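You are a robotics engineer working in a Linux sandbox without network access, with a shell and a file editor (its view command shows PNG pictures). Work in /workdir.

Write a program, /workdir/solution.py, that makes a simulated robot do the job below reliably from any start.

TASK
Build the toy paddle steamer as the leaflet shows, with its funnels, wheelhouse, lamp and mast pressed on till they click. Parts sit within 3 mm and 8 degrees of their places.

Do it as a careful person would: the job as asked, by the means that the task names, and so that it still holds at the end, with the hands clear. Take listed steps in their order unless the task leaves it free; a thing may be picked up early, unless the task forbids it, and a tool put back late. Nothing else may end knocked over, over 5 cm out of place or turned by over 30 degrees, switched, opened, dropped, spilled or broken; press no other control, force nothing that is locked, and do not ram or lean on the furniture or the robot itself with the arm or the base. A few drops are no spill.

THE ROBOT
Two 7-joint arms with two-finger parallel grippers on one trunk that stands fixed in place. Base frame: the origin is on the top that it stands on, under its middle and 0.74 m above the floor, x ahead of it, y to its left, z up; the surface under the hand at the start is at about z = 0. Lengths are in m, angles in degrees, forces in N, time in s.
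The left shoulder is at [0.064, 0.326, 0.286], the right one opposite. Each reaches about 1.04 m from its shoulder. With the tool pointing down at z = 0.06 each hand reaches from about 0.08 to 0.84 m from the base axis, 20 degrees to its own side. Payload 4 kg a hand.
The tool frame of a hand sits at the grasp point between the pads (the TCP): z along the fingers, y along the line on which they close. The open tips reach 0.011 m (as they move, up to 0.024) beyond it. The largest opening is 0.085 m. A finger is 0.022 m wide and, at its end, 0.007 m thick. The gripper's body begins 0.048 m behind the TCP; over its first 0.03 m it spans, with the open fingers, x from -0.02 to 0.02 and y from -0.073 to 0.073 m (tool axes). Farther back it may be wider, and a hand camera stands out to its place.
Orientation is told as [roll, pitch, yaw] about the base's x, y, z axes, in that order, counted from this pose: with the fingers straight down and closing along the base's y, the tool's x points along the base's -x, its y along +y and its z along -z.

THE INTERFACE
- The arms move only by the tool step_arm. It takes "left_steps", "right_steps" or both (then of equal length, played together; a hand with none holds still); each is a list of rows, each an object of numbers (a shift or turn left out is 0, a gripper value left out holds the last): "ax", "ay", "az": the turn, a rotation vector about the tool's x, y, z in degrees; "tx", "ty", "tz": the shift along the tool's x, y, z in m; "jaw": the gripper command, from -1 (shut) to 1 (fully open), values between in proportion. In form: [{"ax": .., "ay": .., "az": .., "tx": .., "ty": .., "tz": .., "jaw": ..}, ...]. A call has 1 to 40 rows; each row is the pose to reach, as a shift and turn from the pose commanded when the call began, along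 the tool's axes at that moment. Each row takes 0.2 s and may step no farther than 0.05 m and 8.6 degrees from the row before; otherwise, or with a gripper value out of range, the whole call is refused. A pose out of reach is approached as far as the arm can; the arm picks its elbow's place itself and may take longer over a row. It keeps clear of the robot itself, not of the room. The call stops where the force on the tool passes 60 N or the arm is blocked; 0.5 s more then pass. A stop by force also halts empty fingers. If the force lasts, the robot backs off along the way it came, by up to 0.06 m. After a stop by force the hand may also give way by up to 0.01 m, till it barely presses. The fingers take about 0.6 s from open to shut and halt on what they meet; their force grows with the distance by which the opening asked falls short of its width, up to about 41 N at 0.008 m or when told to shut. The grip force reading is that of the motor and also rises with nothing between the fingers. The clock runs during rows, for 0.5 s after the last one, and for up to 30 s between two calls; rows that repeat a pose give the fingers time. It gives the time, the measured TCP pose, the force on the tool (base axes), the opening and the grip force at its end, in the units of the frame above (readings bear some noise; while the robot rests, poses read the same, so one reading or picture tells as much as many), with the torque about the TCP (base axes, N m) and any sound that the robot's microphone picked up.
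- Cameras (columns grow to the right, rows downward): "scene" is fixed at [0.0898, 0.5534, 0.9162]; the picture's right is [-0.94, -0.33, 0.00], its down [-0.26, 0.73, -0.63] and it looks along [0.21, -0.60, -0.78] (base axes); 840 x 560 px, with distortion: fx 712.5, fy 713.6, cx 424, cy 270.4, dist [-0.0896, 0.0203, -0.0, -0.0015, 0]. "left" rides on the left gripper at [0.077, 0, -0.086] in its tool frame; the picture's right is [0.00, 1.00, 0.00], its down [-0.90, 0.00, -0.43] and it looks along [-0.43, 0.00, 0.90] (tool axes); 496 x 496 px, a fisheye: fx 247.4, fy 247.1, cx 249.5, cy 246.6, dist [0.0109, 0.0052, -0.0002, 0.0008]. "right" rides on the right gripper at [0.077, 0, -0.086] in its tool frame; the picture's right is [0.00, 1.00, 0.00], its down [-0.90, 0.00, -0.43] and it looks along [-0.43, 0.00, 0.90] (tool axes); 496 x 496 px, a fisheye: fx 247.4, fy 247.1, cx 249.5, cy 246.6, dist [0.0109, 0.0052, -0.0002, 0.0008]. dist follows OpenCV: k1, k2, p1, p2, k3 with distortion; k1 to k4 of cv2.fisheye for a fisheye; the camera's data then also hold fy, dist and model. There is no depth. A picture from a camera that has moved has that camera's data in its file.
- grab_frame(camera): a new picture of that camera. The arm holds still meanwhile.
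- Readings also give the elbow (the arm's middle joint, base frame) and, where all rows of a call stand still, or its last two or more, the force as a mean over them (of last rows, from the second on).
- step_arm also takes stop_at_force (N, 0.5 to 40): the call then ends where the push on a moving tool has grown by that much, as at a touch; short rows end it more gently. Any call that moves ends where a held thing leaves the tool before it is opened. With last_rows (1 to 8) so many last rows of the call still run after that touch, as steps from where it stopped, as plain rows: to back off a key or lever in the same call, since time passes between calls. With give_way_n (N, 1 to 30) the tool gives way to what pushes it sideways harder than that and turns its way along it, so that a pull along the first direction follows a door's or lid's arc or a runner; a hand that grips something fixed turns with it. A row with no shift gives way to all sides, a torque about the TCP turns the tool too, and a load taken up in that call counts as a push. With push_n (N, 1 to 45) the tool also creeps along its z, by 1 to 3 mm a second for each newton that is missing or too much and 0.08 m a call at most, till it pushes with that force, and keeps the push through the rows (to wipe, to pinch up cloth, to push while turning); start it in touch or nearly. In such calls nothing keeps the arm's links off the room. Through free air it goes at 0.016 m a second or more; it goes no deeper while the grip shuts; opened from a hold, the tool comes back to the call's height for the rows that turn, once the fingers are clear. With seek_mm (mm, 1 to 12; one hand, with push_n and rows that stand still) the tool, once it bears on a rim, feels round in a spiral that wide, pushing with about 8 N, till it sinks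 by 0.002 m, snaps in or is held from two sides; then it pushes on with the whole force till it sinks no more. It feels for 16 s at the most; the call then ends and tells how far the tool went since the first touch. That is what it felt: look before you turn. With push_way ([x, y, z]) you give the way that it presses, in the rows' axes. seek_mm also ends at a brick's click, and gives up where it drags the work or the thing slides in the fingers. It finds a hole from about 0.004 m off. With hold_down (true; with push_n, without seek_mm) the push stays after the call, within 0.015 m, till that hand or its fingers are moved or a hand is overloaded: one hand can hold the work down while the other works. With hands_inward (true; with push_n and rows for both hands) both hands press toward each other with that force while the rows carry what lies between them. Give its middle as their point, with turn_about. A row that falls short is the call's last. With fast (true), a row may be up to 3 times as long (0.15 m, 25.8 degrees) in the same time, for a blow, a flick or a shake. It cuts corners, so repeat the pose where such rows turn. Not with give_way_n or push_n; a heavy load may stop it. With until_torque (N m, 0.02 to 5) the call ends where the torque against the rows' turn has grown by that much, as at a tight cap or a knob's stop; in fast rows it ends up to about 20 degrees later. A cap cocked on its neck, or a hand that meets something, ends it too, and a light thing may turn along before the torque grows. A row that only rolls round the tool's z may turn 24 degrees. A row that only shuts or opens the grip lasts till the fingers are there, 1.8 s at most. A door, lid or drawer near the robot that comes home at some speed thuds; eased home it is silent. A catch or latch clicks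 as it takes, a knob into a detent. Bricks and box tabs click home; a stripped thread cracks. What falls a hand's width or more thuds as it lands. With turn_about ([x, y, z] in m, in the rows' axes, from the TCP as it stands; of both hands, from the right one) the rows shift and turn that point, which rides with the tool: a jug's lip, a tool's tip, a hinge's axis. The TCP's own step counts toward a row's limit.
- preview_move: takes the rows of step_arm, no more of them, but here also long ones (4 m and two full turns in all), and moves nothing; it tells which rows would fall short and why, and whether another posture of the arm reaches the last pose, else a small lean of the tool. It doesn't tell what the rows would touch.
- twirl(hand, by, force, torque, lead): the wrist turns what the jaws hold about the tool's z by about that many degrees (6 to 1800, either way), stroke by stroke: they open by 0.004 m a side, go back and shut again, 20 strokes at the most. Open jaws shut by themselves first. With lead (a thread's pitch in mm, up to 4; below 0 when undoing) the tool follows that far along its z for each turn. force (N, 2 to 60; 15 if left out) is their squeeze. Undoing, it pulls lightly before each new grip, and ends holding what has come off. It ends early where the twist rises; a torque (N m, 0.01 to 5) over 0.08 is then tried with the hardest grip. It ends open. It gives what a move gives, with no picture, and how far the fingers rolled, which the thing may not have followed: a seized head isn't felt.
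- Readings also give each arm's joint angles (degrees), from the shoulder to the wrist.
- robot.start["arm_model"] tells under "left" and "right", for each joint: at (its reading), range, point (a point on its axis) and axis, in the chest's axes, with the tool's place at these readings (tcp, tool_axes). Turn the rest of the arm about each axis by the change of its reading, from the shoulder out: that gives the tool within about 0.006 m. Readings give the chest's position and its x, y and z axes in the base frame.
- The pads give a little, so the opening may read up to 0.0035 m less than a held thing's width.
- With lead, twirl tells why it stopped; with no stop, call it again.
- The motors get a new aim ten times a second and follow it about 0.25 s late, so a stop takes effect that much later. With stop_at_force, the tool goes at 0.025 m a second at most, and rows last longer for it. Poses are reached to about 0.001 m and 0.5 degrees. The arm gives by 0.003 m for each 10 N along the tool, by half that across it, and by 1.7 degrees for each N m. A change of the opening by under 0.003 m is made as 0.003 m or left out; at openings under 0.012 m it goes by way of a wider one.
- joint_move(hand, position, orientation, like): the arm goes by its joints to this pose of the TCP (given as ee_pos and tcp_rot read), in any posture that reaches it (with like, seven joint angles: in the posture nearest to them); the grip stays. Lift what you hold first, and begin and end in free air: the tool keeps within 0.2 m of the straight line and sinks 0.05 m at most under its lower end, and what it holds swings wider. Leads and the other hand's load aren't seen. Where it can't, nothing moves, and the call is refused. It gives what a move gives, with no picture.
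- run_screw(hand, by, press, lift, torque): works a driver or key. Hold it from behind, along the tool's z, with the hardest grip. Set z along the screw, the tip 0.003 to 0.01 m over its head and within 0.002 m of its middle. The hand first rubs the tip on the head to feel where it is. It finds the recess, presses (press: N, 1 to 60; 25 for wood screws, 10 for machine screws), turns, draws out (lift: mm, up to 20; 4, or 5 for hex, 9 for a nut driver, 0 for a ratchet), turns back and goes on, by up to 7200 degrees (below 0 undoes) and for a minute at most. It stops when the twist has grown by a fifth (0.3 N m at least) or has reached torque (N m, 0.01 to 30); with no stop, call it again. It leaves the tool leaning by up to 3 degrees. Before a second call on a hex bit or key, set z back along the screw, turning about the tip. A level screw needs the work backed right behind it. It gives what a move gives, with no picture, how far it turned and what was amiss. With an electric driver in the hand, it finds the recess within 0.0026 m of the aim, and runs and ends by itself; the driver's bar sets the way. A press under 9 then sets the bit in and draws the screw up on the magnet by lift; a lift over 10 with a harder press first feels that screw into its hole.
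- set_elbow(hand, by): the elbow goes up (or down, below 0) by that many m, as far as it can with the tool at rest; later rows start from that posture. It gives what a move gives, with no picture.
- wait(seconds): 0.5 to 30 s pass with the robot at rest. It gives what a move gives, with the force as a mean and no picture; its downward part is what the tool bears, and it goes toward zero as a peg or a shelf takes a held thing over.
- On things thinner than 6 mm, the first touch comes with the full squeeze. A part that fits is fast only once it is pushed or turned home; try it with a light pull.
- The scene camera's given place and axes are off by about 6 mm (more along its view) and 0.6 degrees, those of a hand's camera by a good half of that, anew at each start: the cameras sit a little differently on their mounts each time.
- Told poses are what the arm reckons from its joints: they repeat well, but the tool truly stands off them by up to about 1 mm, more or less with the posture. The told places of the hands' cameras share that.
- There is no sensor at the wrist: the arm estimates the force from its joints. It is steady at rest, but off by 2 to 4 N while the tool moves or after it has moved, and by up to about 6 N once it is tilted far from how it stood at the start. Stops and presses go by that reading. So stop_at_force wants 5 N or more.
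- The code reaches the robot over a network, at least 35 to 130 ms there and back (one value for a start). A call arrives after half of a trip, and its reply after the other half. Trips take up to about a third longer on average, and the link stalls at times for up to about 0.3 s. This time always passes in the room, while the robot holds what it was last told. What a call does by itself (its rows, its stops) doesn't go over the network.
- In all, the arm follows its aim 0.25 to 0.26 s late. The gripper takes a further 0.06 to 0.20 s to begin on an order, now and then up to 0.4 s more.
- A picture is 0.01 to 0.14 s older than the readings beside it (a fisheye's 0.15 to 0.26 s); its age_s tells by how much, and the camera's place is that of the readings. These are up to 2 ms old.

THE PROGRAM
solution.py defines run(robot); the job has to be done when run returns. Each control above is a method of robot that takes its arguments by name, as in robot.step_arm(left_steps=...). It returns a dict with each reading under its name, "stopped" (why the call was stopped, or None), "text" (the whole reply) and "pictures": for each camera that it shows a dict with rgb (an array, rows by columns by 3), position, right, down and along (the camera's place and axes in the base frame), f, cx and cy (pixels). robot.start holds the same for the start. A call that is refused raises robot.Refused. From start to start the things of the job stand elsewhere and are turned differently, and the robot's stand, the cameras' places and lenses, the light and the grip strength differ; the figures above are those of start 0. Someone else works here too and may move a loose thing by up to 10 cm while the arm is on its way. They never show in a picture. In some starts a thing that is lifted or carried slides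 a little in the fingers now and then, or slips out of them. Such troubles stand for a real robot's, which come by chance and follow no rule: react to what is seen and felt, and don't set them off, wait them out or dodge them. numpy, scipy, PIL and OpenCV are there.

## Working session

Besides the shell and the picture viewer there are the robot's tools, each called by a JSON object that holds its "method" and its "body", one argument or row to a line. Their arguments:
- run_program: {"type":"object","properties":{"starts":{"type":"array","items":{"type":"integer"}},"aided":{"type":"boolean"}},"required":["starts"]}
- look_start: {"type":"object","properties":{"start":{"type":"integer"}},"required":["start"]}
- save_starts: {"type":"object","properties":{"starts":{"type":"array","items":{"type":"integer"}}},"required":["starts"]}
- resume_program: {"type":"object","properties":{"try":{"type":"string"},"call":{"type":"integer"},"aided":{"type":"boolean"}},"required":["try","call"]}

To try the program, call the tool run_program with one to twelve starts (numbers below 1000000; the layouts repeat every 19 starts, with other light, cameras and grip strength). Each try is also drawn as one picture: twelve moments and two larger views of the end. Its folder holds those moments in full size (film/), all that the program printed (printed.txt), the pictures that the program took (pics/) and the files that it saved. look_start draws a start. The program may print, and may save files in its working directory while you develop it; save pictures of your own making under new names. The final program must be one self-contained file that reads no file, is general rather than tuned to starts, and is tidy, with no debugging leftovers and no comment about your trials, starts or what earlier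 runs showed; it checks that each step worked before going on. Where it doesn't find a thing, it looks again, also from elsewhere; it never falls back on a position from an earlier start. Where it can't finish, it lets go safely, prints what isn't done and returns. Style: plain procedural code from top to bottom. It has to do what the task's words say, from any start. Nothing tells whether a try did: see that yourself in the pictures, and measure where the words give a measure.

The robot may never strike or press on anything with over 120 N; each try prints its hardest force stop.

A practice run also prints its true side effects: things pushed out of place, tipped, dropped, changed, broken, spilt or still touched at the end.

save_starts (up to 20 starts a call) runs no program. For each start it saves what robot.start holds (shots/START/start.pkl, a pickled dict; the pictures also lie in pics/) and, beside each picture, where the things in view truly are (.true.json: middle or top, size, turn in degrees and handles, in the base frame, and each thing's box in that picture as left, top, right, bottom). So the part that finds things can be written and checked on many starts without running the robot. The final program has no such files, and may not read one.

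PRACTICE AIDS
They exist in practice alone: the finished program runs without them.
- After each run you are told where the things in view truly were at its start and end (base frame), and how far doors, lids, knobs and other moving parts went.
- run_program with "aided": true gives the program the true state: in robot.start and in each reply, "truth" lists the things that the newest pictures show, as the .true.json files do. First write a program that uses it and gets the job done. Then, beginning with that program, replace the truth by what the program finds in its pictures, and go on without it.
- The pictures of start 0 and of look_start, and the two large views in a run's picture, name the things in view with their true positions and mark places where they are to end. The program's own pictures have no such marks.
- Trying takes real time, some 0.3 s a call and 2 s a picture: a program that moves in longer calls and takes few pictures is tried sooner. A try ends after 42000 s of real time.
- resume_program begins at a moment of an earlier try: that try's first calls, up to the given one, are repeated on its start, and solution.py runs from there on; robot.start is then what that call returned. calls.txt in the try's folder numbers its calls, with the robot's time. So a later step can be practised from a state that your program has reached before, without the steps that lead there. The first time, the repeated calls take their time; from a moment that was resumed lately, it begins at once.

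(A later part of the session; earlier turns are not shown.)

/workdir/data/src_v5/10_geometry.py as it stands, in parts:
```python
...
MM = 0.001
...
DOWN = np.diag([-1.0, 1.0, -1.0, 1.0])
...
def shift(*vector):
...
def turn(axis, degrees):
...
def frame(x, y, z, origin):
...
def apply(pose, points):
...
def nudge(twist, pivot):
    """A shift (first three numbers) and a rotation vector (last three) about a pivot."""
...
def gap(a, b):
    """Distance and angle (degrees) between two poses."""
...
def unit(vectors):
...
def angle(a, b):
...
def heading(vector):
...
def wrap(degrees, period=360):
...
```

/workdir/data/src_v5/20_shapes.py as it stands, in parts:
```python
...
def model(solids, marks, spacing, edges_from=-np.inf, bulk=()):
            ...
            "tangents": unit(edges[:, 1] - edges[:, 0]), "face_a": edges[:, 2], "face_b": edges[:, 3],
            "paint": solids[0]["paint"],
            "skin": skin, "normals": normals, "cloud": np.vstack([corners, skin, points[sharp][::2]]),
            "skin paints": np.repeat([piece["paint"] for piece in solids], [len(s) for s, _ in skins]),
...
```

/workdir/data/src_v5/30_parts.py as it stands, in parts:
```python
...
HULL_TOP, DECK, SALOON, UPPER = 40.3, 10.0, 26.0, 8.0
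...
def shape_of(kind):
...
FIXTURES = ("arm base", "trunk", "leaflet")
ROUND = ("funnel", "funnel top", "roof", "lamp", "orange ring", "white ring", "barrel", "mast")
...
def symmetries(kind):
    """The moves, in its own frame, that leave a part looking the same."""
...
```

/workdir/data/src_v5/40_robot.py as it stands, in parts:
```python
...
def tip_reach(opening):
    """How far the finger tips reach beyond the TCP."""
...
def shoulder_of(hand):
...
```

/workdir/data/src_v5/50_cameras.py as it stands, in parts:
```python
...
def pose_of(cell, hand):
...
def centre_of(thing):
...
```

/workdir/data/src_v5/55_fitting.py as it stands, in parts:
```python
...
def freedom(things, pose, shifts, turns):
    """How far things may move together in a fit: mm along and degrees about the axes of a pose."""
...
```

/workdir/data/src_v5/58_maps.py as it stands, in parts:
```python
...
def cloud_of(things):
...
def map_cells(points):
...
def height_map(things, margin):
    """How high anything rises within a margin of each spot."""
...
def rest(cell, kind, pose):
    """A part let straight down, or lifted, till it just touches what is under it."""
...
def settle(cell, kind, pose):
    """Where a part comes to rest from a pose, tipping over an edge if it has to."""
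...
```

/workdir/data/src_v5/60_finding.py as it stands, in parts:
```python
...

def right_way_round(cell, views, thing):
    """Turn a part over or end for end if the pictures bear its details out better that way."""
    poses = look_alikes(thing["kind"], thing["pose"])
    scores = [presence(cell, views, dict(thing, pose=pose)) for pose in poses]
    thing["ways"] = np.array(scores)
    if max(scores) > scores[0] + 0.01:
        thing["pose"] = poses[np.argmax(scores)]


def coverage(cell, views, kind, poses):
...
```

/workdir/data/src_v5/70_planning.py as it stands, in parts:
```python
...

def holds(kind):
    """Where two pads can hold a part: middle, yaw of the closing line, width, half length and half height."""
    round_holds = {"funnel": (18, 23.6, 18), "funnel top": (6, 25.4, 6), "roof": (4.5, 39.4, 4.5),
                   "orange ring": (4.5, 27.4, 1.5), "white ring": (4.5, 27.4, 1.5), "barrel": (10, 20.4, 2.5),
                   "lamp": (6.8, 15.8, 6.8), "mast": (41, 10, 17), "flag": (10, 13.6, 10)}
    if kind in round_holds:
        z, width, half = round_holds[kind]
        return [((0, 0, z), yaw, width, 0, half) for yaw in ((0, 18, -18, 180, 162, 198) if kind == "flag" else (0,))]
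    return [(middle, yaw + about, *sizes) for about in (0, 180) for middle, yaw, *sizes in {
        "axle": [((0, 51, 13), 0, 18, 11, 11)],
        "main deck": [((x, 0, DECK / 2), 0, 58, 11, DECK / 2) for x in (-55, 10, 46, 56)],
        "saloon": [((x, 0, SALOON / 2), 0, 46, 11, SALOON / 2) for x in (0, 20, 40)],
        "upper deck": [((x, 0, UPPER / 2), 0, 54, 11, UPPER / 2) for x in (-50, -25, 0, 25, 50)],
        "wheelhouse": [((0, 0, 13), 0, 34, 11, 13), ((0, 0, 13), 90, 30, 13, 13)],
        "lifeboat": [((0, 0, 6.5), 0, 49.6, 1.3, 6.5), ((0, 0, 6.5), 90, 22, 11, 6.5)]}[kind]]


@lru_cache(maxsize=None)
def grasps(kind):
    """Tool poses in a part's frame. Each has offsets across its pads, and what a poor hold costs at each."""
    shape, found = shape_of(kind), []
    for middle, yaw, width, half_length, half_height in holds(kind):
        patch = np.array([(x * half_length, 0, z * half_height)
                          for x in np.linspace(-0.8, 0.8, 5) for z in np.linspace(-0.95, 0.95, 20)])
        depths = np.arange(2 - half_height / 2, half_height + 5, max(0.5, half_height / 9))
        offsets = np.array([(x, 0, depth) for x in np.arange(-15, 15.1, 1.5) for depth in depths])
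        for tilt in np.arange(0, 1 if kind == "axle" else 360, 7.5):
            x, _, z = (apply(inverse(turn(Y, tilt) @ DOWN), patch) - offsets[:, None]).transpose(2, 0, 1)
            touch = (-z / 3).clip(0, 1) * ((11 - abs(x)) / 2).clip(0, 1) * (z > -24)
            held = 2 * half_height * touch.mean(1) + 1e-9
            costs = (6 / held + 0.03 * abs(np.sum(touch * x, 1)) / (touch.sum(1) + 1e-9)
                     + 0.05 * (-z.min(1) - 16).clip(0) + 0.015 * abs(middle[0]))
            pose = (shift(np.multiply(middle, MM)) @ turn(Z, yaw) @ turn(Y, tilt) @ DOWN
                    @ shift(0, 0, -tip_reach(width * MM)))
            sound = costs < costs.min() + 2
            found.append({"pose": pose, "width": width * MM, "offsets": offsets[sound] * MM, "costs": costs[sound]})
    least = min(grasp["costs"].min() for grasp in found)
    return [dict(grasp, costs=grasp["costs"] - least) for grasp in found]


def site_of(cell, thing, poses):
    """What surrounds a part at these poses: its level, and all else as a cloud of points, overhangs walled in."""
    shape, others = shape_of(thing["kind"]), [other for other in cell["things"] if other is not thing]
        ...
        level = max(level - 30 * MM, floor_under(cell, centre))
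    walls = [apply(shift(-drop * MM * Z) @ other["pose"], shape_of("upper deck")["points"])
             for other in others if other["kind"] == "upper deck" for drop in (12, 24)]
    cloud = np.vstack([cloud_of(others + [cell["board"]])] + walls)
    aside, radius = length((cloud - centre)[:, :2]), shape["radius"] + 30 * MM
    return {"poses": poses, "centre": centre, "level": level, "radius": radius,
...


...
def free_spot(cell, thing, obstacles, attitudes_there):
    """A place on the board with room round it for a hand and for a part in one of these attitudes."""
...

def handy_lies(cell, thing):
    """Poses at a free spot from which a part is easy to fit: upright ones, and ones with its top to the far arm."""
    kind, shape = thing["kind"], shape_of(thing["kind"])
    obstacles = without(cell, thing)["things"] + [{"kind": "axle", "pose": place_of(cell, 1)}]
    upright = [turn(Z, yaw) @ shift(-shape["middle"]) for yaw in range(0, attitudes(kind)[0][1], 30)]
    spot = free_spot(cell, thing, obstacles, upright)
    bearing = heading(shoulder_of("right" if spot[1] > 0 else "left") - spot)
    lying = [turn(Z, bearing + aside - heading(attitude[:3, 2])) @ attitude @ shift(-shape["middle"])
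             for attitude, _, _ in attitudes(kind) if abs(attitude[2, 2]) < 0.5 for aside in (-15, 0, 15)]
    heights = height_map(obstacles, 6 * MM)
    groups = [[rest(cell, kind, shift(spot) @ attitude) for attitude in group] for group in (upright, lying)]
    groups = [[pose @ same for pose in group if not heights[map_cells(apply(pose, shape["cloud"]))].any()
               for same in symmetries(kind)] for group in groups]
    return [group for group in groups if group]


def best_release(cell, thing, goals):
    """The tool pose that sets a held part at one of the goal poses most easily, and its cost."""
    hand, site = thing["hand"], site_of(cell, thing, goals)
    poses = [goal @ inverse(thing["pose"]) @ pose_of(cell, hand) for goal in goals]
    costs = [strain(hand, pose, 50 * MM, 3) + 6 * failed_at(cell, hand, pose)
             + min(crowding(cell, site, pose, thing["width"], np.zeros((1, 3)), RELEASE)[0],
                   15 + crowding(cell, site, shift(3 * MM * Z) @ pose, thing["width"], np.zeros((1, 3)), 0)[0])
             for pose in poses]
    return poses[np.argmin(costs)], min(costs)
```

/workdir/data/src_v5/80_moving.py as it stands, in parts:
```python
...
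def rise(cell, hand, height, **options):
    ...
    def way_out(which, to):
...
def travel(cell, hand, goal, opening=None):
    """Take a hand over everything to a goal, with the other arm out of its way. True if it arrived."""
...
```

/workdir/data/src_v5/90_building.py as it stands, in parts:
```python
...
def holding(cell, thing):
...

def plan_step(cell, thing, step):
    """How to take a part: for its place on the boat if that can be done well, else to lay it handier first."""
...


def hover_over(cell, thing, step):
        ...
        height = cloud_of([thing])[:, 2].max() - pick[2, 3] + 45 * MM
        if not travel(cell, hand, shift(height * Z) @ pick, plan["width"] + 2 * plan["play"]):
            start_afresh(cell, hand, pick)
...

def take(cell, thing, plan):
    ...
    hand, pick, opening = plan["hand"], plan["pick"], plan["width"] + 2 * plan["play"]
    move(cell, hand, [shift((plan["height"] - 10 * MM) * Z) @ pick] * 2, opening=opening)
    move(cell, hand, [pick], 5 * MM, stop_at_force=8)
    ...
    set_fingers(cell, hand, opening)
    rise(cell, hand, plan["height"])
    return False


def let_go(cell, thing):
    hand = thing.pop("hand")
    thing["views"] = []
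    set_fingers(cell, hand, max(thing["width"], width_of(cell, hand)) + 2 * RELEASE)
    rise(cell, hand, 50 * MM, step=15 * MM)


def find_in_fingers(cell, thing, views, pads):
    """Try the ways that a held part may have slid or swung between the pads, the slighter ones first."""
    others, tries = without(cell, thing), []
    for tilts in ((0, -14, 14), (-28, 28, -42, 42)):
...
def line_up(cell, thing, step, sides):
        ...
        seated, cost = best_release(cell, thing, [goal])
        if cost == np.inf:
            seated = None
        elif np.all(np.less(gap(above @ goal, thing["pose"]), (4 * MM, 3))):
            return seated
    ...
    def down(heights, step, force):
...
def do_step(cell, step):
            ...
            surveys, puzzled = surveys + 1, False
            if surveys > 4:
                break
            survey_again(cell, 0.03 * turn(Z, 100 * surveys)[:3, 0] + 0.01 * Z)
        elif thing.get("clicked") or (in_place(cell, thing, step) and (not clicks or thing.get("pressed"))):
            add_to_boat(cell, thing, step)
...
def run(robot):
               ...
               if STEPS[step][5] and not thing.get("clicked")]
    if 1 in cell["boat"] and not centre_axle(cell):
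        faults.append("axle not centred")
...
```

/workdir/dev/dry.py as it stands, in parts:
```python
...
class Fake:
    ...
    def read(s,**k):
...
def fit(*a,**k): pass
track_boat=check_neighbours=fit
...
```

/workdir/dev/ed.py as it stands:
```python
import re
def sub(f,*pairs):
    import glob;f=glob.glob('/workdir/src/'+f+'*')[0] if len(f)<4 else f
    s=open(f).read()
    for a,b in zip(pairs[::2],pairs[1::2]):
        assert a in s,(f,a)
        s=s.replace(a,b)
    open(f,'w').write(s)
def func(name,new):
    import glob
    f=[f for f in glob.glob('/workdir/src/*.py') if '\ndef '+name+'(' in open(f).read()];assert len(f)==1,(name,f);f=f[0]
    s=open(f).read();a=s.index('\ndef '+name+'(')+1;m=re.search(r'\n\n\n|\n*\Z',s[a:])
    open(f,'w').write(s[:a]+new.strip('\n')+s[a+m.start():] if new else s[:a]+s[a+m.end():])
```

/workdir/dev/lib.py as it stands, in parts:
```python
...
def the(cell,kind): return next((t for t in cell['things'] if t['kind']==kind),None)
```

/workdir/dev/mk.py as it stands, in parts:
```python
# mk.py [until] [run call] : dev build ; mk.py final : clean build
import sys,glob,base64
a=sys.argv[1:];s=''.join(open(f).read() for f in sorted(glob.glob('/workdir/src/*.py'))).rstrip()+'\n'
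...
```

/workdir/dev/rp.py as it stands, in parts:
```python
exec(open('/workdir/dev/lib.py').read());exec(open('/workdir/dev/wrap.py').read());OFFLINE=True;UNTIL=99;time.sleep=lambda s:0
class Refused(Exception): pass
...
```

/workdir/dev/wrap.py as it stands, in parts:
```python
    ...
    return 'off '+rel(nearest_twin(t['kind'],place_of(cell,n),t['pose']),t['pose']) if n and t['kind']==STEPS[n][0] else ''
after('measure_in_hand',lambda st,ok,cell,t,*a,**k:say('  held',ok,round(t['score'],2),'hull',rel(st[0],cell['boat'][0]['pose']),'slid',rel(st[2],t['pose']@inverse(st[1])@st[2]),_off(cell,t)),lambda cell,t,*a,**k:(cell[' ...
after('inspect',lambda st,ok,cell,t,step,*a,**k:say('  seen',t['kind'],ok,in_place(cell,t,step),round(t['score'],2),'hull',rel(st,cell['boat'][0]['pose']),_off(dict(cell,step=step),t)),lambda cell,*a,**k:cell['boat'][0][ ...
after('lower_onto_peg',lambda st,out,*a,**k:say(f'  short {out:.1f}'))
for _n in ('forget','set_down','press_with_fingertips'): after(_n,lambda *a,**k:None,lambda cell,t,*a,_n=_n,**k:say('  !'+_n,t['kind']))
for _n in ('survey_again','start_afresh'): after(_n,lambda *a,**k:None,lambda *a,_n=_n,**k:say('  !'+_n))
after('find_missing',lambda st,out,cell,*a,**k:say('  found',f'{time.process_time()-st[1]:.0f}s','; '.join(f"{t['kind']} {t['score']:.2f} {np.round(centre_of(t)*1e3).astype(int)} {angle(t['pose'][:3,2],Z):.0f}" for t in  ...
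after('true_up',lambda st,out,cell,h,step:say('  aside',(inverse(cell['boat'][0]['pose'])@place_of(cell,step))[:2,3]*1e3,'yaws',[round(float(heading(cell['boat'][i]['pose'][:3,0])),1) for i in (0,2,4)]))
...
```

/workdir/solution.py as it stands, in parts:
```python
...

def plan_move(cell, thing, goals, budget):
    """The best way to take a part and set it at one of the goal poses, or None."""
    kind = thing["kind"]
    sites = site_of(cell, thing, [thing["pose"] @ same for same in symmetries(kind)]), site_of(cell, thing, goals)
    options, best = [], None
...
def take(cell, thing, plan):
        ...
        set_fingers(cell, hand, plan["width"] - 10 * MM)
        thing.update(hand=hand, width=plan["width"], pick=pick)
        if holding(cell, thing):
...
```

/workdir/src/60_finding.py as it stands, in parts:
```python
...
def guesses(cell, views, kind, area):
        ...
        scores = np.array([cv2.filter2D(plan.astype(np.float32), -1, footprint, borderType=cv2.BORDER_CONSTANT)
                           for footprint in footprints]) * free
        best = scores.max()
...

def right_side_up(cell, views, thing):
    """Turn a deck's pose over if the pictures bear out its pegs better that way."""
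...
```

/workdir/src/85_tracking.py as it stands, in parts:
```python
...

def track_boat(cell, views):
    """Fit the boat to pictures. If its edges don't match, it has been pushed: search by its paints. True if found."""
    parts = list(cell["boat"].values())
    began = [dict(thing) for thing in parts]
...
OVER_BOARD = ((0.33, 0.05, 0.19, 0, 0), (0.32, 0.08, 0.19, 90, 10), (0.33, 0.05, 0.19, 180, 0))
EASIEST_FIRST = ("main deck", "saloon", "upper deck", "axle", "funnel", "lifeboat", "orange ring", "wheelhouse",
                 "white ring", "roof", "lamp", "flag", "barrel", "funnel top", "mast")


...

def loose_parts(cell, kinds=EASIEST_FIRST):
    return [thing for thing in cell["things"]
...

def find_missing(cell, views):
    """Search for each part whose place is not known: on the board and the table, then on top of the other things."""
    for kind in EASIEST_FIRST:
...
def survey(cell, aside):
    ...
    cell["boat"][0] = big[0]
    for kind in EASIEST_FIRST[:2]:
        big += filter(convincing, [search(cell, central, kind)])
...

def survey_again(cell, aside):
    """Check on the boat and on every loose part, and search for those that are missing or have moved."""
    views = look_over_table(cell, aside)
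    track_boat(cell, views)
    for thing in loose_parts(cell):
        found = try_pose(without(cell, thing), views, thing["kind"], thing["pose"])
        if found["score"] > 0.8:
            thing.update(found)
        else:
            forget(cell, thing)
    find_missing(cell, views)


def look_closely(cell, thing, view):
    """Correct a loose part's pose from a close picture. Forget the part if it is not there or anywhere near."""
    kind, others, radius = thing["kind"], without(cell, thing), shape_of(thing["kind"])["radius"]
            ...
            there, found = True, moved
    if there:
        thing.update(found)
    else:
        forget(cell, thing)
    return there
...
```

```bash
cd /workdir && cat dev/dry.py; grep -n "FIXTURES" src/*
```

```text
# dry.py <layouts> : kinematic dry run without pictures
exec(open('/workdir/dev/lib.py').read())
from scipy.spatial import cKDTree
import resource
class Refused(Exception): pass
class Fake:
    Refused=Refused
    def __init__(s):
        s.P={h:tool_at(h,*OVER_BOARD[-1]) if h=='right' else parking(h,0,24) for h in HANDS};s.w={h:OPEN for h in HANDS};s.start=s.read();s.reset()
    def reset(s): s.arm=s.hand=s.thing=1;s.rows=0;s.bad=0;s.who=''
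    def read(s,**k):
        r=dict(stopped=None,**k)
        for h in HANDS:
            j,e,_=posture(h,s.P[h]);r.update({h+'_ee_pos':s.P[h][:3,3],h+'_tcp_rot':Rotation.from_matrix((s.P[h]@DOWN)[:3,:3]).as_euler('xyz',degrees=True),h+'_gripper_width':s.w[h],h+'_joint angles':j,h+'_elbow':e,h+'_wrist_force':[0,0,0]})
        return r
    def wait(s,**k): return s.read()
    set_elbow=wait
    def step_arm(s,**k):
        h='left' if 'left_steps' in k else 'right';P=s.P[h];o=OTHER[h];c=s.cell;fr=sys._getframe(3).f_code.co_name
        tr=cKDTree(apply(s.P[o],hand_points(round(s.w[o],3),10*MM)));held=held_by(c,h)
        oth=[t for t in c['things'] if not among(t,held) and 'halo' not in t];T=cKDTree(cloud_of(oth)) if fr in('travel','park','look_across') else None
        for r in k[h+'_steps']:
            s.P[h]=P@nudge(np.r_[r['tx'],r['ty'],r['tz'],np.radians([r['ax'],r['ay'],r['az']])],0*Z);s.rows+=1
            if 'jaw' in r: s.w[h]=(r['jaw']+1)/2*OPEN+(10*MM if fr=='set_fingers' and sys._getframe(4).f_code.co_name=='take' else 0)
            s.arm=min(s.arm,apart(*(arm_balls(q,s.P[q],s.w[q]) for q in HANDS)));Q=apply(s.P[h],hand_points(round(s.w[h],3),10*MM));s.hand=min(s.hand,tr.query(Q,distance_upper_bound=.1)[0].min())
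            if VERB and apart(*(arm_balls(q,s.P[q],s.w[q]) for q in HANDS))<.01: print('     arms',fr,h,k[h+'_steps'].index(r),s.P[h][:3,3]*1e3,s.P[o][:3,3]*1e3,s.arm)
            j=posture(h,s.P[h])[0];b=bool(j[3]>145 or j[3]<3 or abs(j[5])>117 or abs(j[6])>175);s.bad+=b
            if b and VERB and s.bad%4==1: print('     bad',fr,h,s.P[h][:3,3]*1e3,j.round())
            if T is not None:
                d=T.query(Q,distance_upper_bound=.03)[0].min()
                if d<s.thing: s.thing=d;s.who=fr
                if d<.004 and VERB: print('     near',fr,h,k[h+'_steps'].index(r),len(k[h+'_steps']),d*1e3,Q[T.query(Q)[0].argmin()]*1e3,hand_points(round(s.w[h],3),10*MM)[T.query(Q)[0].argmin()]*1e3)
        return s.read(heard='snap' if fr=='press' else None)
def look(cell,h): return {'told':pose_of(cell,h)@cell['lenses'][h][1]}
def fit(*a,**k): pass
track_boat=check_neighbours=fit
def presence(*a): return 1
def look_closely(*a): return True
def survey_again(*a): OUT.append('SURVEY')
_la,_ps,_sa=look_across,plan_step,start_afresh
def start_afresh(*a): OUT.append('AFRESH');_sa(*a)
def look_across(cell,h,pts,eyes):
    v=_la(cell,h,pts,eyes);m=pts.mean(0);e=v['told'][:3,3];seen=in_sight(dict(cell['lenses'][h][0],hands={q:(pose_of(cell,q),width_of(cell,q)) for q in HANDS}),v['told'],pts,cell['things']).mean()
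    OUT.append(f"obs({seen:.2f},{length(e-m)*100:.0f}cm,{angle(e-m,eyes[0]-m) if eyes else 0:.0f})");return v
def plan_step(cell,t,step):
    p=_ps(cell,t,step);x=(f"{t['kind'][:4]}:{p['hand'][0]}{p['cost']:.1f}({angle(p['pick'][:3,2],-Z):.0f},{angle(p['place'][:3,2],-Z):.0f})"+('' if p['direct'] else f"->{(p['place'][:2,3]*1e3).round()}") if p else 'NONE')
    if OUT[-1:]!=[x]: OUT.append(x)
    return p
_ao,_pf=axle_offset,poise_fingertips
def axle_offset(cell): cell['boat'][1]['matched']=1;_ao(cell);return ANS.pop(0)
def poise_fingertips(cell,t,*a):
    h,p=_pf(cell,t,*a);OUT.append(h and f"{h} {heading(p[:3,0]):.0f} s{strain(h,p):.1f} c{crowding(cell,site_of(cell,t,[t['pose']]),p,0,np.zeros((1,3)),0)[0]:.1f}");return h,p
V=survey_views(0);LENSES={v['hand']:(dict(v,rgb=None),inverse(v['hands'][v['hand']][0])@v['told']) for v in V};del V
for s in sys.argv[1:]:
    s,*ONLY=map(int,s.split(':'));VERB=bool(ONLY)
    t0=time.time();R=Fake();cell=R.cell=new_cell(R);old=pickle.load(open(f'/workdir/data/cell{s}.pkl','rb'));cell.update(things=[dict(t,views=[],pose=rest(old,t['kind'],t['pose']) if 'halo' not in t and lean_of(t)<4 else t['pose']) for t in old['things']],board=old['board'],lenses=LENSES);cell['boat']={0:the(cell,'hull')};print('==',s);rows=0
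    for step in range(1,18):
        if ONLY and step not in ONLY:
            t=min(loose_parts(cell,[STEPS[step][0]]),key=lambda t:gap(t['pose'],place_of(cell,step))[0]);t['pose']=place_of(cell,step);cell['boat'][step]=t;continue
        OUT=[];R.reset();ok=do_step(cell,step);rows+=R.rows;o=[x for x in OUT if x.startswith('obs')]
        weak=not o or float(o[-1][4:8])<.2 or int(o[-1].split(',')[1][:-2])>31 or not 35<int(o[-1].split(',')[2][:-1])<145
        if VERB or not ok or weak or R.arm<.021 or R.thing<.008 or R.bad or len(OUT)>3: print(' ',step,'' if ok else 'FAIL',*OUT[:12],f"arm{R.arm*1e3:.0f} hand{R.hand*1e3:.0f} thing{R.thing*1e3:.0f}{R.who} bad{R.bad}")
        if not ok: break
    for side in (1,-1):
        OUT=[];R.reset();ANS=[.004*side,0];centre_axle(cell);print('  axle',side,*OUT,f"arm{R.arm*1e3:.0f} hand{R.hand*1e3:.0f} thing{R.thing*1e3:.0f}{R.who} bad{R.bad}")
    print('  rows',rows,'t',round(time.time()-t0),'MB',resource.getrusage(0).ru_maxrss//1024,flush=True)
src/30_parts.py:118:FIXTURES = ("arm base", "trunk", "leaflet")
src/60_finding.py:100:    free = height_map([thing for thing in cell["things"] if thing["kind"] in FIXTURES], 0)[map_cells(ground)] == 0
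```

```bash
cd /workdir && cat > /tmp/e3.py <<'E'
exec(open('/workdir/dev/ed.py').read())
sub('30','FIXTURES = ("arm base", "trunk", "leaflet")\n','DECKS = ("main deck", "upper deck")\nFLAT = DECKS + ("saloon", "lifeboat")\n')
sub('60','''    free = height_map([thing for thing in cell["things"] if thing["kind"] in FIXTURES], 0)[map_cells(ground)] == 0
''','','for footprint in footprints]) * free','for footprint in footprints])')
func('right_side_up','''
def right_way_round(cell, views, thing):
    """A deck's outline doesn't tell which way round it is. Turn its pose if its pegs show better another way."""
    if thing["kind"] in DECKS:
        poses, paint = look_alikes(thing["kind"], thing["pose"]), shape_of(thing["kind"])["paint"]
        scores = [evidence(cell, views, dict(thing, pose=pose), paint, 2.5, 0.13)[0] for pose in poses]
        if max(scores) > scores[0] + 0.015:
            thing["pose"] = poses[np.argmax(scores)]
''')
func('holds','''
def holds(kind):
    """Where two pads can hold a part: middle, turn from closing along y, width, half length and half height."""
    plain, across, faces = np.eye(4), turn(Z, 90), turn(X, 90)
    buoy = [((0, 0, 4.5), plain, 27.4, 0, 1.5)]
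    table = {
        "axle": [((0, 51, 13), plain, 18, 11, 11)],
        "main deck": [((x, 0, DECK / 2), plain, 58, 11, DECK / 2) for x in (-85, -55, 10, 46, 56)]
        + [((x, 0, DECK / 2), faces, DECK, 11, 29) for x in (-55, 0, 56)],
        "saloon": [((x, 0, SALOON / 2), plain, 46, 11, SALOON / 2) for x in (0, 20, 40)]
        + [((0, 0, SALOON / 2), faces, SALOON, 11, 23)],
        "upper deck": [((x, 0, UPPER / 2), plain, 54, 11, UPPER / 2) for x in (-50, -25, 0, 25, 50)]
        + [((0, 0, UPPER / 2), faces, UPPER, 11, 27)],
        "funnel": [((0, 0, 18), plain, 23.6, 0, 18), ((0, 0, 22.3), faces, 44.7, 6, 6)],
        "funnel top": [((0, 0, 6), plain, 25.4, 0, 6), ((0, 0, 6), faces, 12, 11, 11)],
        "wheelhouse": [((0, 0, 13), plain, 34, 11, 13), ((0, 0, 13), across, 30, 13, 13)],
        "roof": [((0, 0, 4.5), plain, 39.4, 0, 4.5)],
        "lifeboat": [((0, 0, 6.5), plain, 49.6, 1.3, 6.5), ((0, 0, 6.5), across, 22, 11, 6.5),
                     ((0, 0, 6.5), faces, 13, 10, 10)],
        "lamp": [((0, 0, 6.8), plain, 15.8, 0, 6.8), ((0, 0, 9.8), faces, 19.6, 4, 4)],
        "orange ring": buoy,
        "white ring": buoy,
        "barrel": [((0, 0, 10), plain, 20.4, 0, 2.5), ((0, 0, 10), faces, 20, 7, 7)],
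        "mast": [((0, 0, 41), plain, 10, 0, 17)],
        "flag": [((0, 0, 10), turn(Z, yaw), 13.6, 0, 10) for yaw in (0, 18, -18, 65, -65)]}
    return [(shift(np.multiply(middle, MM)) @ way @ turn(Z, about), *sizes) for middle, way, *sizes in table[kind]
            for about in ((0,) if kind in ROUND and way is plain else (0, 180))]
''')
func('grasps','''
def grasps(kind):
    """Tool poses in a part's frame. Each has offsets across its pads, and what a poor hold costs at each."""
    found = []
    for hold, width, half_length, half_height in holds(kind):
        by_faces = abs(hold[2, 1]) > 0.5
        patch = np.array([(x * half_length, 0, z * half_height)
                          for x in np.linspace(-0.8, 0.8, 5) for z in np.linspace(-0.95, 0.95, 20)])
        depths = np.arange(2 - half_height / 2, half_height + 5, max(0.5, half_height / 9))
        offsets = np.array([(x, 0, depth) for x in np.arange(-15, 15.1, 1.5) for depth in depths])
        for tilt in np.arange(0, 1 if kind == "axle" or (by_faces and kind in ROUND) else 360, 7.5):
            x, _, z = (apply(inverse(turn(Y, tilt) @ DOWN), patch) - offsets[:, None]).transpose(2, 0, 1)
            touch = (-z / 3).clip(0, 1) * ((11 - abs(x)) / 2).clip(0, 1) * (z > -24)
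            held = 2 * half_height * touch.mean(1) + 1e-9
            costs = (6 / held + 0.03 * abs(np.sum(touch * x, 1)) / (touch.sum(1) + 1e-9)
                     + 0.05 * (-z.min(1) - 16).clip(0) + 15 * abs(hold[0, 3]) + by_faces)
            pose = hold @ turn(Y, tilt) @ DOWN @ shift(0, 0, -tip_reach(width * MM))
            sound = costs < costs.min() + 2
            toward_palm = np.max((hold[:2, 3] - shape_of(kind)["corners"][:, :2]) @ unit(pose[:2, 2]))
            if toward_palm < 50 * MM or not 0.1 < pose[2, 2] < 0.94:
                found.append({"pose": pose, "width": width * MM, "offsets": offsets[sound] * MM, "costs": costs[sound]})
    least = min(grasp["costs"].min() for grasp in found)
    return [dict(grasp, costs=grasp["costs"] - least) for grasp in found]
''')
sub('70','''    walls = [apply(shift(-drop * MM * Z) @ other["pose"], shape_of("upper deck")["points"])
             for other in others if other["kind"] == "upper deck" for drop in (12, 24)]
    cloud = np.vstack([cloud_of(others + [cell["board"]])] + walls)
''','''    walls = np.vstack([apply(other["pose"], shape_of(other["kind"])["rims"]) - drop * MM * Z
                       for other in others if "halo" not in other for drop in (12, 24)])
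    cloud = np.vstack([cloud_of(others + [cell["board"]]), walls[walls[:, 2] > level]])
''')
sub('20','''            "paint": solids[0]["paint"],
''','''            "paint": solids[0]["paint"], "rims": points[sharp][::2],
''')
func('handy_lies','''
def handy_lies(cell, thing):
    """Groups of poses at a free spot, by how near they bring a part to being fitted.

    It is upright; or lies with its top to the far arm; or stands on an edge, ready to be laid over; or is overturned.
    """
    kind, shape = thing["kind"], shape_of(thing["kind"])
    obstacles = without(cell, thing)["things"] + [{"kind": "axle", "pose": place_of(cell, 1)}]
    yaws = [turn(Z, yaw) for yaw in range(0, attitudes(kind)[0][1], 30)]
    spot = free_spot(cell, thing, obstacles, [yaw @ shift(-shape["middle"]) for yaw in yaws])
    bearing = heading(shoulder_of("right" if spot[1] > 0 else "left") - spot)
    heights = height_map(obstacles, 6 * MM)

    def with_room(turns):
        poses = [rest(cell, kind, shift(spot) @ attitude @ shift(-shape["middle"])) for attitude in turns]
        return [pose @ same for pose in poses if not heights[map_cells(apply(pose, shape["cloud"]))].any()
                for same in symmetries(kind)]

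    others = [attitude for attitude, _, _ in attitudes(kind)[1:]]
    tips = [nudge(np.r_[0 * Z, np.radians(size) * np.cross(Z, way)], way * np.max(shape["corners"] @ way))
            for way, size in [(Y, 45), (-Y, 45)] + list(product((X, -X), (55, 70))) * (kind in DECKS)]
    groups = (with_room(yaws),
              with_room(turn(Z, bearing + aside - heading(attitude[:3, 2])) @ attitude for attitude in others
                        if abs(attitude[2, 2]) < 0.5 and kind != "saloon" for aside in (-15, 0, 15)),
              [pose @ tip for pose in with_room(yaws) for tip in tips if kind in FLAT],
              with_room(yaw @ attitude for attitude in others if attitude[2, 2] < -0.5 for yaw in yaws))
    return [group for group in groups if group]
''')
sub('85','''EASIEST_FIRST = ("main deck", "saloon", "upper deck", "axle", "funnel", "lifeboat", "orange ring", "wheelhouse",
                 "white ring", "roof", "lamp", "flag", "barrel", "funnel top", "mast")
''','''BIG = ("main deck", "saloon", "upper deck", "axle")
SMALL = ("funnel", "lifeboat", "orange ring", "wheelhouse", "white ring", "roof", "lamp", "flag", "barrel",
         "funnel top", "mast")
''','kinds=EASIEST_FIRST','kinds=BIG + SMALL','EASIEST_FIRST[:2]','BIG[:2]','''    find_missing(cell, views)
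    return True''','''    find_missing(cell, views, BIG + SMALL)
    return True''','''    if there:
        thing.update(found)
''','''    if there:
        right_way_round(others, [view], found)
        thing.update(found)
''')
func('find_missing','''
def find_missing(cell, views, kinds):
    """Search for each part whose place is not known: on the board and the table, then on top of the other things."""
    for kind in kinds:
        for _ in range(sum(row[0] == kind for row in STEPS) - sum(thing["kind"] == kind for thing in cell["things"])):
            found = [search(cell, views, kind)]
            if found[0]["score"] < 0.8:
                parts = [thing for thing in cell["things"] if "halo" not in thing]
                found.append(search(dict(cell, relief=height_map(parts, 0)), views, kind))
                found += [try_pose(cell, views, kind, place_of(cell, step)) for step, row in enumerate(STEPS)
                          if row[0] == kind and row[1] in cell["boat"] and step not in cell["boat"]]
            if kind in BIG and cell["effort"] > 1 and max(found, key=SCORE)["score"] < 1:
                found.append(search_propped(cell, views, kind))
            thing = max(found, key=SCORE)
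            if convincing(thing):
                right_way_round(cell, thing["views"], thing)
                cell["things"].append(thing)
''')
func('survey_again','''
def survey_again(cell, aside):
    """Check on the boat and on the loose parts, but for those under a big one, and search for what is not in place."""
    views = look_over_table(cell, aside)
    track_boat(cell, views)
    for kinds, lids in ((BIG, ()), (SMALL, BIG)):
        covered = height_map(loose_parts(cell, lids), 10 * MM) > 0
        for thing in loose_parts(cell, kinds):
            found = try_pose(without(cell, thing), views, thing["kind"], thing["pose"])
            if found["score"] > (0.95 if kinds is BIG else 0.8):
                thing.update(found)
            elif not covered[map_cells(centre_of(thing))]:
                forget(cell, thing)
        find_missing(cell, views, kinds)
''')
sub('90','''def plan_step(cell, thing, step):''','''def way_out(pose, distance):
    """A tool pose drawn back by the steepest way that runs along the faces of its pads."""
    return shift(distance * unit(Z - pose[2, 1] * pose[:3, 1])) @ pose


def plan_step(cell, thing, step):''',
'shift(height * Z) @ pick, plan','way_out(pick, height), plan',
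'[shift((plan["height"] - 10 * MM) * Z) @ pick] * 2','[way_out(pick, plan["height"] - 10 * MM)] * 2',
'    rise(cell, hand, plan["height"])\n','    move(cell, hand, [way_out(pick, plan["height"])], 15 * MM)\n',
'    rise(cell, hand, 50 * MM, step=15 * MM)\n','    move(cell, hand, [way_out(pose_of(cell, hand), 50 * MM)], 15 * MM)\n',
'''    track_boat(cell, views)
    fit(cell, views, boat_freedoms(cell) + [freedom([thing], pads, (2, 0.7, 2), (0.7, 3, 2))], (3, 2, 2))
    return thing["score"] > 0.25''','''    tracked = track_boat(cell, views)
    fit(cell, views, boat_freedoms(cell) + [freedom([thing], pads, (2, 0.7, 2), (0.7, 3, 2))], (3, 2, 2))
    return tracked and thing["score"] > 0.25''',
'''    find_in_fingers(cell, thing, views, pads)
''','''    find_in_fingers(cell, thing, views, pads)
    right_way_round(without(cell, thing), views, thing)
''',
'''        if cost == np.inf:
            seated = None
''','''        if cost == np.inf or np.any(np.greater(gap(above @ goal, thing["pose"]), (30 * MM, 45))):
            seated = None
''',
'''            if surveys > 4:
                break
            survey_again(cell, 0.03 * turn(Z, 100 * surveys)[:3, 0] + 0.01 * Z)
''','''            if surveys > 6:
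                break
            cell["effort"] = 2 + surveys // 3
            survey_again(cell, 0.03 * turn(Z, 100 * surveys)[:3, 0] + 0.01 * Z)
            cell["effort"] = 1
''','''                let_go(cell, thing)
                forget(cell, thing)
    return False''','''                let_go(cell, thing)
                forget(cell, thing)
                puzzled = True
    return False''','if 1 in cell["boat"] and not','if 2 in cell["boat"] and not')
func('set_down','''
def lay_over(cell, thing):
    """Lower the held end of a deck that stands on its other end. It swivels between the pads as it goes down."""
    tool, began = pose_of(cell, thing["hand"]), thing["pose"]
    pads, corners = apply(tool, (tip_reach(thing["width"]) - 7 * MM) * Z), cloud_of([thing])
    righting, steepening = (unit(np.cross(axis, goal)) * np.radians(angle(axis, goal))
                            for axis, goal in ((began[:3, 2], Z), (tool[:3, 2], -Z)))
    tips = {share: nudge(np.r_[0 * Z, share * righting], corners[corners[:, 2].argmin()])
            for share in np.linspace(0.06, 0.96, 16)}
    move(cell, thing["hand"], [nudge(np.r_[(apply(tip, pads) - pads) * [1.15, 1.15, 1], share * steepening], pads) @ tool
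                               for share, tip in tips.items()], 10 * MM, stop_at_force=25)
    thing["pose"] = tips[max(tips)] @ began


def set_down(cell, thing):
    """Lay a held part on a free spot of the board, or else back where it was taken."""
    hand = thing["hand"]
    releases = [best_release(cell, thing, goals) for goals in handy_lies(cell, thing)]
    for pose in [pose for pose, cost in releases if cost < 14] + [thing["pick"]]:
        if holding(cell, thing) and travel(cell, hand, shift(20 * MM * Z) @ pose):
            move(cell, hand, [shift(4 * MM * Z) @ pose, shift(MM * Z) @ pose, shift(-2 * MM * Z) @ pose], 3 * MM,
                 stop_at_force=6)
            if thing["kind"] in DECKS and abs(thing["pose"][2, 0]) > 0.7 and pose is not thing["pick"]:
                lay_over(cell, thing)
            break
    let_go(cell, thing)
    thing.update(pose=settle(cell, thing["kind"], thing["pose"]), laid=thing.get("laid", 0) + 1)
''')
sub('/workdir/dev/wrap.py',"say('  held',ok,round(t['score'],2),","say('  held',ok,round(t['score'],2),'m',round(cell.get('match',0),2),","for _n in ('forget','set_down','press_with_fingertips')","for _n in ('forget','set_down','press_with_fingertips','lay_over')","after('lower_onto_peg'","after('right_way_round',lambda st,out,cell,v,t:st is t['pose'] or say('  !turned',t['kind'],rel(st,t['pose'])),lambda cell,v,t:t['pose'])\nafter('lower_onto_peg'")
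sub('/workdir/dev/dry.py','track_boat=check_neighbours=fit','check_neighbours=right_way_round=fit\ndef track_boat(*a): return True')
E
python /tmp/e3.py; cat > /tmp/t4.py <<'E'
exec(open('/workdir/dev/rp.py').read())
for a in sys.argv[1:]:
    run,step=a.split(':');step=int(step)
    T,cell,views=surveyed(run,step);cell['effort']=2;cell['failures']=[];look_over_table=lambda *a:views
    survey_again(cell,0);t=the(cell,STEPS[step][0]);print(brief(t))
    dump(cell,f'/workdir/data/drop_{run[-3:]}_{step}.pkl')
    p=plan_step(cell,t,step)
    if p: print(p['direct'],p['width'],'pick',p['pick'][:3,3]*1e3,'place',p['place'][:3,3]*1e3,brief(dict(t,pose=p['place']@inverse(p['pick'])@t['pose'])))
E
export OMP_NUM_THREADS=1; python /tmp/t4.py 022_start130:2 022_start131:12 > /tmp/a.txt 2>&1 & python /tmp/t4.py 022_start133:4 022_start134:4 > /tmp/b.txt 2>&1; wait; cat /tmp/a.txt /tmp/b.txt
```

```text
  !survey_again
  found 104s main deck 1.08 [323 -10  67] 126
  !forget mast
  found 19s mast 0.65 [ 405 -280   50] 0
main deck 1.08 [323 -10  67] up126 yaw-90
  plan main deck None 0.9s
  plan main deck None 0.7s
  plan main deck (3.26, 'left', 0.006, 36, 45) 4.6s
False 0.01 pick [310.1  64.  100.7] place [298.6 238.7  59.3] main deck 1.08 [344 173  41] up45 yaw-30
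  !survey_again
  found 0s 
  !forget mast
  found 37s lamp 0.68 [318 117  17] 90; mast 0.65 [ 404 -281   50] 0
lamp 0.68 [318 117  17] up90 yaw-117
  plan lamp None 6.0s
  plan lamp None 3.6s
  plan lamp None 10.6s
  plan lamp None 6.0s
  plan lamp None 3.5s
  plan lamp None 10.7s
  !survey_again
  found 57s upper deck 1.14 [ 340 -226   31] 10
  !forget mast
  found 18s mast 0.64 [ 455 -280   50] 0
upper deck 1.14 [ 340 -226   31] up10 yaw-171
  plan upper deck (3.43, 'right', 0.006, 5, 15) 1.2s
True 0.054 pick [ 341.3 -226.1   46.8] place [354.7   0.5 108.8] upper deck 1.14 [355  -3  94] up0 yaw-90
  !survey_again
  found 41s upper deck 1.06 [261 -99  18] 167
  !forget flag
  !forget funnel top
  !forget mast
  found 59s flag 0.75 [ 494 -338   19] 0; funnel top 0.66 [351 347  11] 37; mast 0.72 [ 454 -280   50] 0
upper deck 1.06 [261 -99  18] up167 yaw-56
  plan upper deck None 0.2s
  plan upper deck None 1.3s
  plan upper deck (6.59, 'right', 0.006, 32, 80) 9.1s
False 0.054 pick [233.6 -48.3  40.5] place [ 325.6 -295.4  129.3] upper deck 1.06 [ 305 -260   83] up70 yaw120
```

```bash
cd /workdir && cat > /tmp/e4.py <<'E'
exec(open('/workdir/dev/ed.py').read())
func('plan_step','''
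def plan_step(cell, thing, step):
    """How to take a part: for its place on the boat if that can be done well, else to lay it handier first.

    In a tight spot a small part may be taken askew, since it turns to fit the pads as they shut.
    """
    choices = [(goals_of(cell, step), True, 0)] if thing["kind"] == STEPS[step][0] else []
    lies = handy_lies(cell, thing) if thing.get("laid", 0) < 4 else []
    choices += [(goals, False, skew) for skew in (0, 20, -20) for goals in lies if not skew or thing["kind"] in SMALL]
    for budget, (goals, direct, skew) in product((7.5, 18), choices):
        gripped = nudge(np.r_[0 * Z, np.radians(skew) * Z], centre_of(thing)) @ thing["pose"]
        plan = plan_move(cell, thing, gripped, goals, budget)
        if plan:
            return dict(plan, direct=direct, gripped=gripped)
    return None
''')
sub('70','def plan_move(cell, thing, goals, budget):\n    """The best way to take a part and set','def plan_move(cell, thing, start, goals, budget):\n    """The best way to take a part from a pose and set','[thing["pose"] @ same for same in symmetries(kind)]), site_of','[start @ same for same in symmetries(kind)]), site_of')
sub('90','thing.update(hand=hand, width=plan["width"], pick=pick)','thing.update(hand=hand, width=plan["width"], pick=pick, pose=plan["gripped"])')
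E
python /tmp/e4.py; cat > /tmp/t5.py <<'E'
exec(open('/workdir/dev/rp.py').read())
T=Tape('022_start131',398);cell=undump(open('data/drop_131_12.pkl','rb').read(),Spy(T,0),T.pics);t=the(cell,'lamp');p=plan_step(cell,t,12)
if p: print(p['direct'],p['width'],'pick',p['pick'][:3,3]*1e3,'place',p['place'][:3,3]*1e3,brief(dict(t,pose=p['place']@inverse(p['pick'])@t['pose'])))
E
OMP_NUM_THREADS=1 python /tmp/t5.py; for s in 130 131 133 134 132; do grep -A4 '!DROP' runs/022_start$s/log.txt | tail -5 | cut -c1-120; done; python dev/mk.py 3 022_start130 63; echo "PATCH=\"cell.update(without(cell,*loose_parts(cell,['main deck'])))\"" >> solution.py
```

```text
  plan lamp None 6.2s
  plan lamp None 3.6s
  plan lamp None 10.9s
  plan lamp None 3.4s
  plan lamp (3.79, 'left', 0.006, 15, 15) 5.9s
False 0.0158 pick [324.6 128.4  37.1] place [361.4 226.2  37.1] lamp 0.68 [364 239  17] up90 yaw2
  !DROP main deck [343.7 -21.1 196.7]
    74 194s/739 r travel 1 [344.5 -52.5 202.4] F [1. 2. 0.] w69.9 el25 {'heard': 'thud'}
    75 195s/740 r set_fingers 1 [344.5 -52.5 202.4] F [1. 2. 0.] w75.1 el25
    76 197s/741 r rise 4 [344.4 -52.8 252. ] F [1. 1. 1.] w75.1 el23
  !forget main deck
  !DROP lamp [359.1 141.1  90.3]
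    420 1029s/2669 r travel 1 [358.1 126.8 108.9] F [-0.  0.  2.] w27.5 el143
    421 1030s/2671 r set_fingers 1 [358.1 126.8 108.9] F [-0.  0.  1.] w32.3 el143
    422 1032s/2672 r rise 4 [358.5 126.7 159.5] F [-0.  0.  1.] w32.3 el131
  !forget lamp
  !DROP upper deck [ 331.1 -225.8  110.4]
    141 331s/992 r travel 1 [ 378.6 -215.8  129.2] F [-2. -2.  2.] w66.0 el36
    142 332s/992 r set_fingers 1 [ 378.6 -215.8  129.1] F [-2. -2.  2.] w70.8 el36
    143 333s/993 r rise 4 [ 378.5 -216.5  179.3] F [-1.  0.  0.] w70.8 el31
  !forget upper deck
  !DROP upper deck [352.  -50.2 172.2]
    117 266s/987 r travel 1 [360.7 -99.5 190.3] F [ 1. -1. -2.] w66.0 el13
    118 267s/989 r set_fingers 1 [360.7 -99.5 190.3] F [ 1. -1. -2.] w70.8 el13
    119 268s/990 r rise 4 [360.4 -99.6 241. ] F [ 2.  1. -1.] w70.8 el9
  !forget upper deck
  !DROP mast [ 384.2 -230.9  102.1]
    688 1765s/4576 r travel 1 [ 384.3 -231.4  127.2] F [-1. -1.  0.] w22.4 el15
    689 1766s/4577 r set_fingers 1 [ 384.3 -231.4  127.1] F [-1. -1.  0.] w27.5 el15
    690 1768s/4578 r rise 4 [ 384.4 -231.   177.4] F [-0. -0.  1.] w27.5 el13
  !forget mast
```

```bash
cd /workdir && cat > dev/mm.py <<'E'
# mm.py run:resumecall:until[:patch] ... : dev build that holds several checkpoints, chosen by the start's clock
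import sys,glob,base64,pickle,re,os
os.system('python /workdir/dev/mk.py');M={}
for a in sys.argv[1:]:
    run,call,until,*p=a.split(':',3);call=int(call);d=f'/workdir/runs/{run}'
    n=max(k for k in (int(re.findall(r'cell(\d+)',f)[0]) for f in glob.glob(d+'/cell*.pkl')) if k<=call);rec=pickle.load(open(d+'/rec.pkl','rb'))
    clock=[rec[k][1]['clock'] for k in rec if k<=call and 'clock' in rec[k][1]][-1]
    lose="cell.update(without(cell,min(loose_parts(cell,[STEPS[cell['step']][0]]),key=lambda t,c=cell:gap(t['pose'],place_of(c,c['step']))[0])))" if n<call else ''
    M[clock]=(call,int(until),p[0] if p else lose,base64.b64encode(open(f'{d}/cell{n}.pkl','rb').read()));print(a,n,clock)
open('/workdir/solution.py','a').write(f'''MULTI={M!r}
_run2=run
def run(robot):
    global CALL,UNTIL,PATCH,STATE
    CALL,UNTIL,PATCH,STATE=MULTI[min(MULTI,key=lambda c:abs(c-robot.start['clock']))];_run2(robot)
''')
E
python dev/mm.py 022_start130:76:3 022_start134:119:5 022_start131:422:13 022_start133:143:5
```

```text
022_start130:76:3 63 196.6
022_start134:119:5 107 268.0
022_start131:422:13 398 1031.7
022_start133:143:5 130 333.4
```

{"method": "resume_program", "body": {
  "try": "022_start130",
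  "call": 76
}}

```text
start 130: the program ran to its end; ended at 387 s after 77 calls; force stops 0; side effects: none; picture: runs/023_start130/film.png
truly, at the start (base frame, m): paddle wheel axle middle [0.306, 0.208, 0.037], turned 85.0 degrees; main deck middle [0.405, -0.025, 0.025], turned -90.0 degrees; boat saloon middle [0.2, -0.02, 0.022], turned -90.0 degrees; upper deck middle [0.2, -0.275, 0.018], turned -90.0 degrees; funnel top middle [0.227, 0.354, 0.006], turned 170.0 degrees; funnel top middle [0.312, -0.294, 0.015], turned 6.0 degrees; wheelhouse roof middle [0.186, 0.215, 0.014], turned -103.0 degrees; lifeboat middle [0.205, -0.155, 0.016], turned -90.0 degrees; lifebuoy ring middle [0.21, 0.086, 0.014], turned 176.0 degrees; lifebuoy ring middle [0.27, -0.22, 0.014], turned -90.0 degrees; cargo barrel middle [0.096, -0.239, 0.01], turned -71.0 degrees; boat flag middle [0.366, -0.372, 0.019], turned 104.0 degrees; boat funnel middle [0.283, 0.138, 0.021], turned 10.0 degrees; boat funnel middle [0.315, -0.19, 0.021], turned 179.0 degrees; boat wheelhouse middle [0.445, 0.255, 0.024], turned -2.0 degrees; boat lamp middle [0.485, 0.303, 0.008], turned -59.0 degrees
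truly, at the end (base frame, m): paddle wheel axle middle [0.311, -0.003, 0.041], turned 90.0 degrees; main deck middle [0.308, -0.023, 0.065], turned -90.0 degrees; boat saloon middle [0.2, -0.02, 0.022], turned -90.0 degrees; upper deck middle [0.2, -0.275, 0.018], turned -90.0 degrees; funnel top middle [0.227, 0.354, 0.006], turned 170.0 degrees; funnel top middle [0.312, -0.294, 0.015], turned 6.0 degrees; wheelhouse roof middle [0.186, 0.215, 0.014], turned -103.0 degrees; lifeboat middle [0.205, -0.155, 0.016], turned -90.0 degrees; lifebuoy ring middle [0.21, 0.086, 0.014], turned 177.0 degrees; lifebuoy ring middle [0.27, -0.22, 0.014], turned -90.0 degrees; cargo barrel middle [0.096, -0.239, 0.01], turned -71.0 degrees; boat funnel middle [0.283, 0.138, 0.021], turned 10.0 degrees; boat funnel middle [0.315, -0.19, 0.021], turned 179.0 degrees; boat wheelhouse middle [0.445, 0.255, 0.024], turned -2.0 degrees; boat lamp middle [0.485, 0.303, 0.008], turned -59.0 degrees; boat mast middle [0.405, -0.28, 0.051], turned -90.0 degrees
```

{"method": "resume_program", "body": {
  "try": "022_start134",
  "call": 119
}}

```text
start 134: the program ran to its end; ended at 439 s after 71 calls; force stops 0; side effects: none; picture: runs/024_start134/film.png
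truly, at the start (base frame, m): paddle wheel axle middle [0.29, 0.221, 0.037], turned 81.0 degrees; main deck middle [0.455, -0.025, 0.025], turned -90.0 degrees; boat saloon middle [0.25, -0.02, 0.022], turned -90.0 degrees; upper deck middle [0.209, -0.366, 0.018], turned 17.0 degrees; funnel top middle [0.351, 0.347, 0.012], turned 33.0 degrees; funnel top middle [0.14, -0.243, 0.006], turned -123.0 degrees; wheelhouse roof middle [0.212, 0.304, 0.014], turned -76.0 degrees; lifeboat middle [0.255, -0.155, 0.016], turned -90.0 degrees; lifebuoy ring middle [0.246, -0.113, 0.014], turned 24.0 degrees; lifebuoy ring middle [0.43, -0.227, 0.014], turned 161.0 degrees; cargo barrel middle [0.579, -0.299, 0.01], turned 160.0 degrees; boat flag middle [0.495, -0.338, 0.019], turned -63.0 degrees; boat funnel middle [0.462, 0.143, 0.021], turned -63.0 degrees; boat funnel middle [0.385, -0.22, 0.032], turned -90.0 degrees; boat wheelhouse middle [0.384, 0.203, 0.024], turned 99.0 degrees; boat lamp middle [0.448, 0.363, 0.008], turned 23.0 degrees
truly, at the end (base frame, m): paddle wheel axle middle [0.357, -0.006, 0.041], turned -91.0 degrees; main deck middle [0.355, -0.025, 0.065], turned -89.0 degrees; boat saloon middle [0.355, -0.005, 0.072], turned -90.0 degrees; upper deck middle [0.355, -0.004, 0.094], turned -90.0 degrees; funnel top middle [0.351, 0.347, 0.012], turned 32.0 degrees; funnel top middle [0.14, -0.243, 0.006], turned -123.0 degrees; wheelhouse roof middle [0.212, 0.304, 0.014], turned -76.0 degrees; lifeboat middle [0.255, -0.155, 0.016], turned -90.0 degrees; lifebuoy ring middle [0.246, -0.113, 0.014], turned 24.0 degrees; lifebuoy ring middle [0.43, -0.227, 0.014], turned 161.0 degrees; cargo barrel middle [0.579, -0.299, 0.01], turned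 160.0 degrees; boat flag middle [0.495, -0.338, 0.019], turned -63.0 degrees; boat funnel middle [0.462, 0.143, 0.021], turned -63.0 degrees; boat funnel middle [0.385, -0.22, 0.032], turned -90.0 degrees; boat wheelhouse middle [0.384, 0.203, 0.024], turned 98.0 degrees; boat lamp middle [0.448, 0.363, 0.008], turned 23.0 degrees
```

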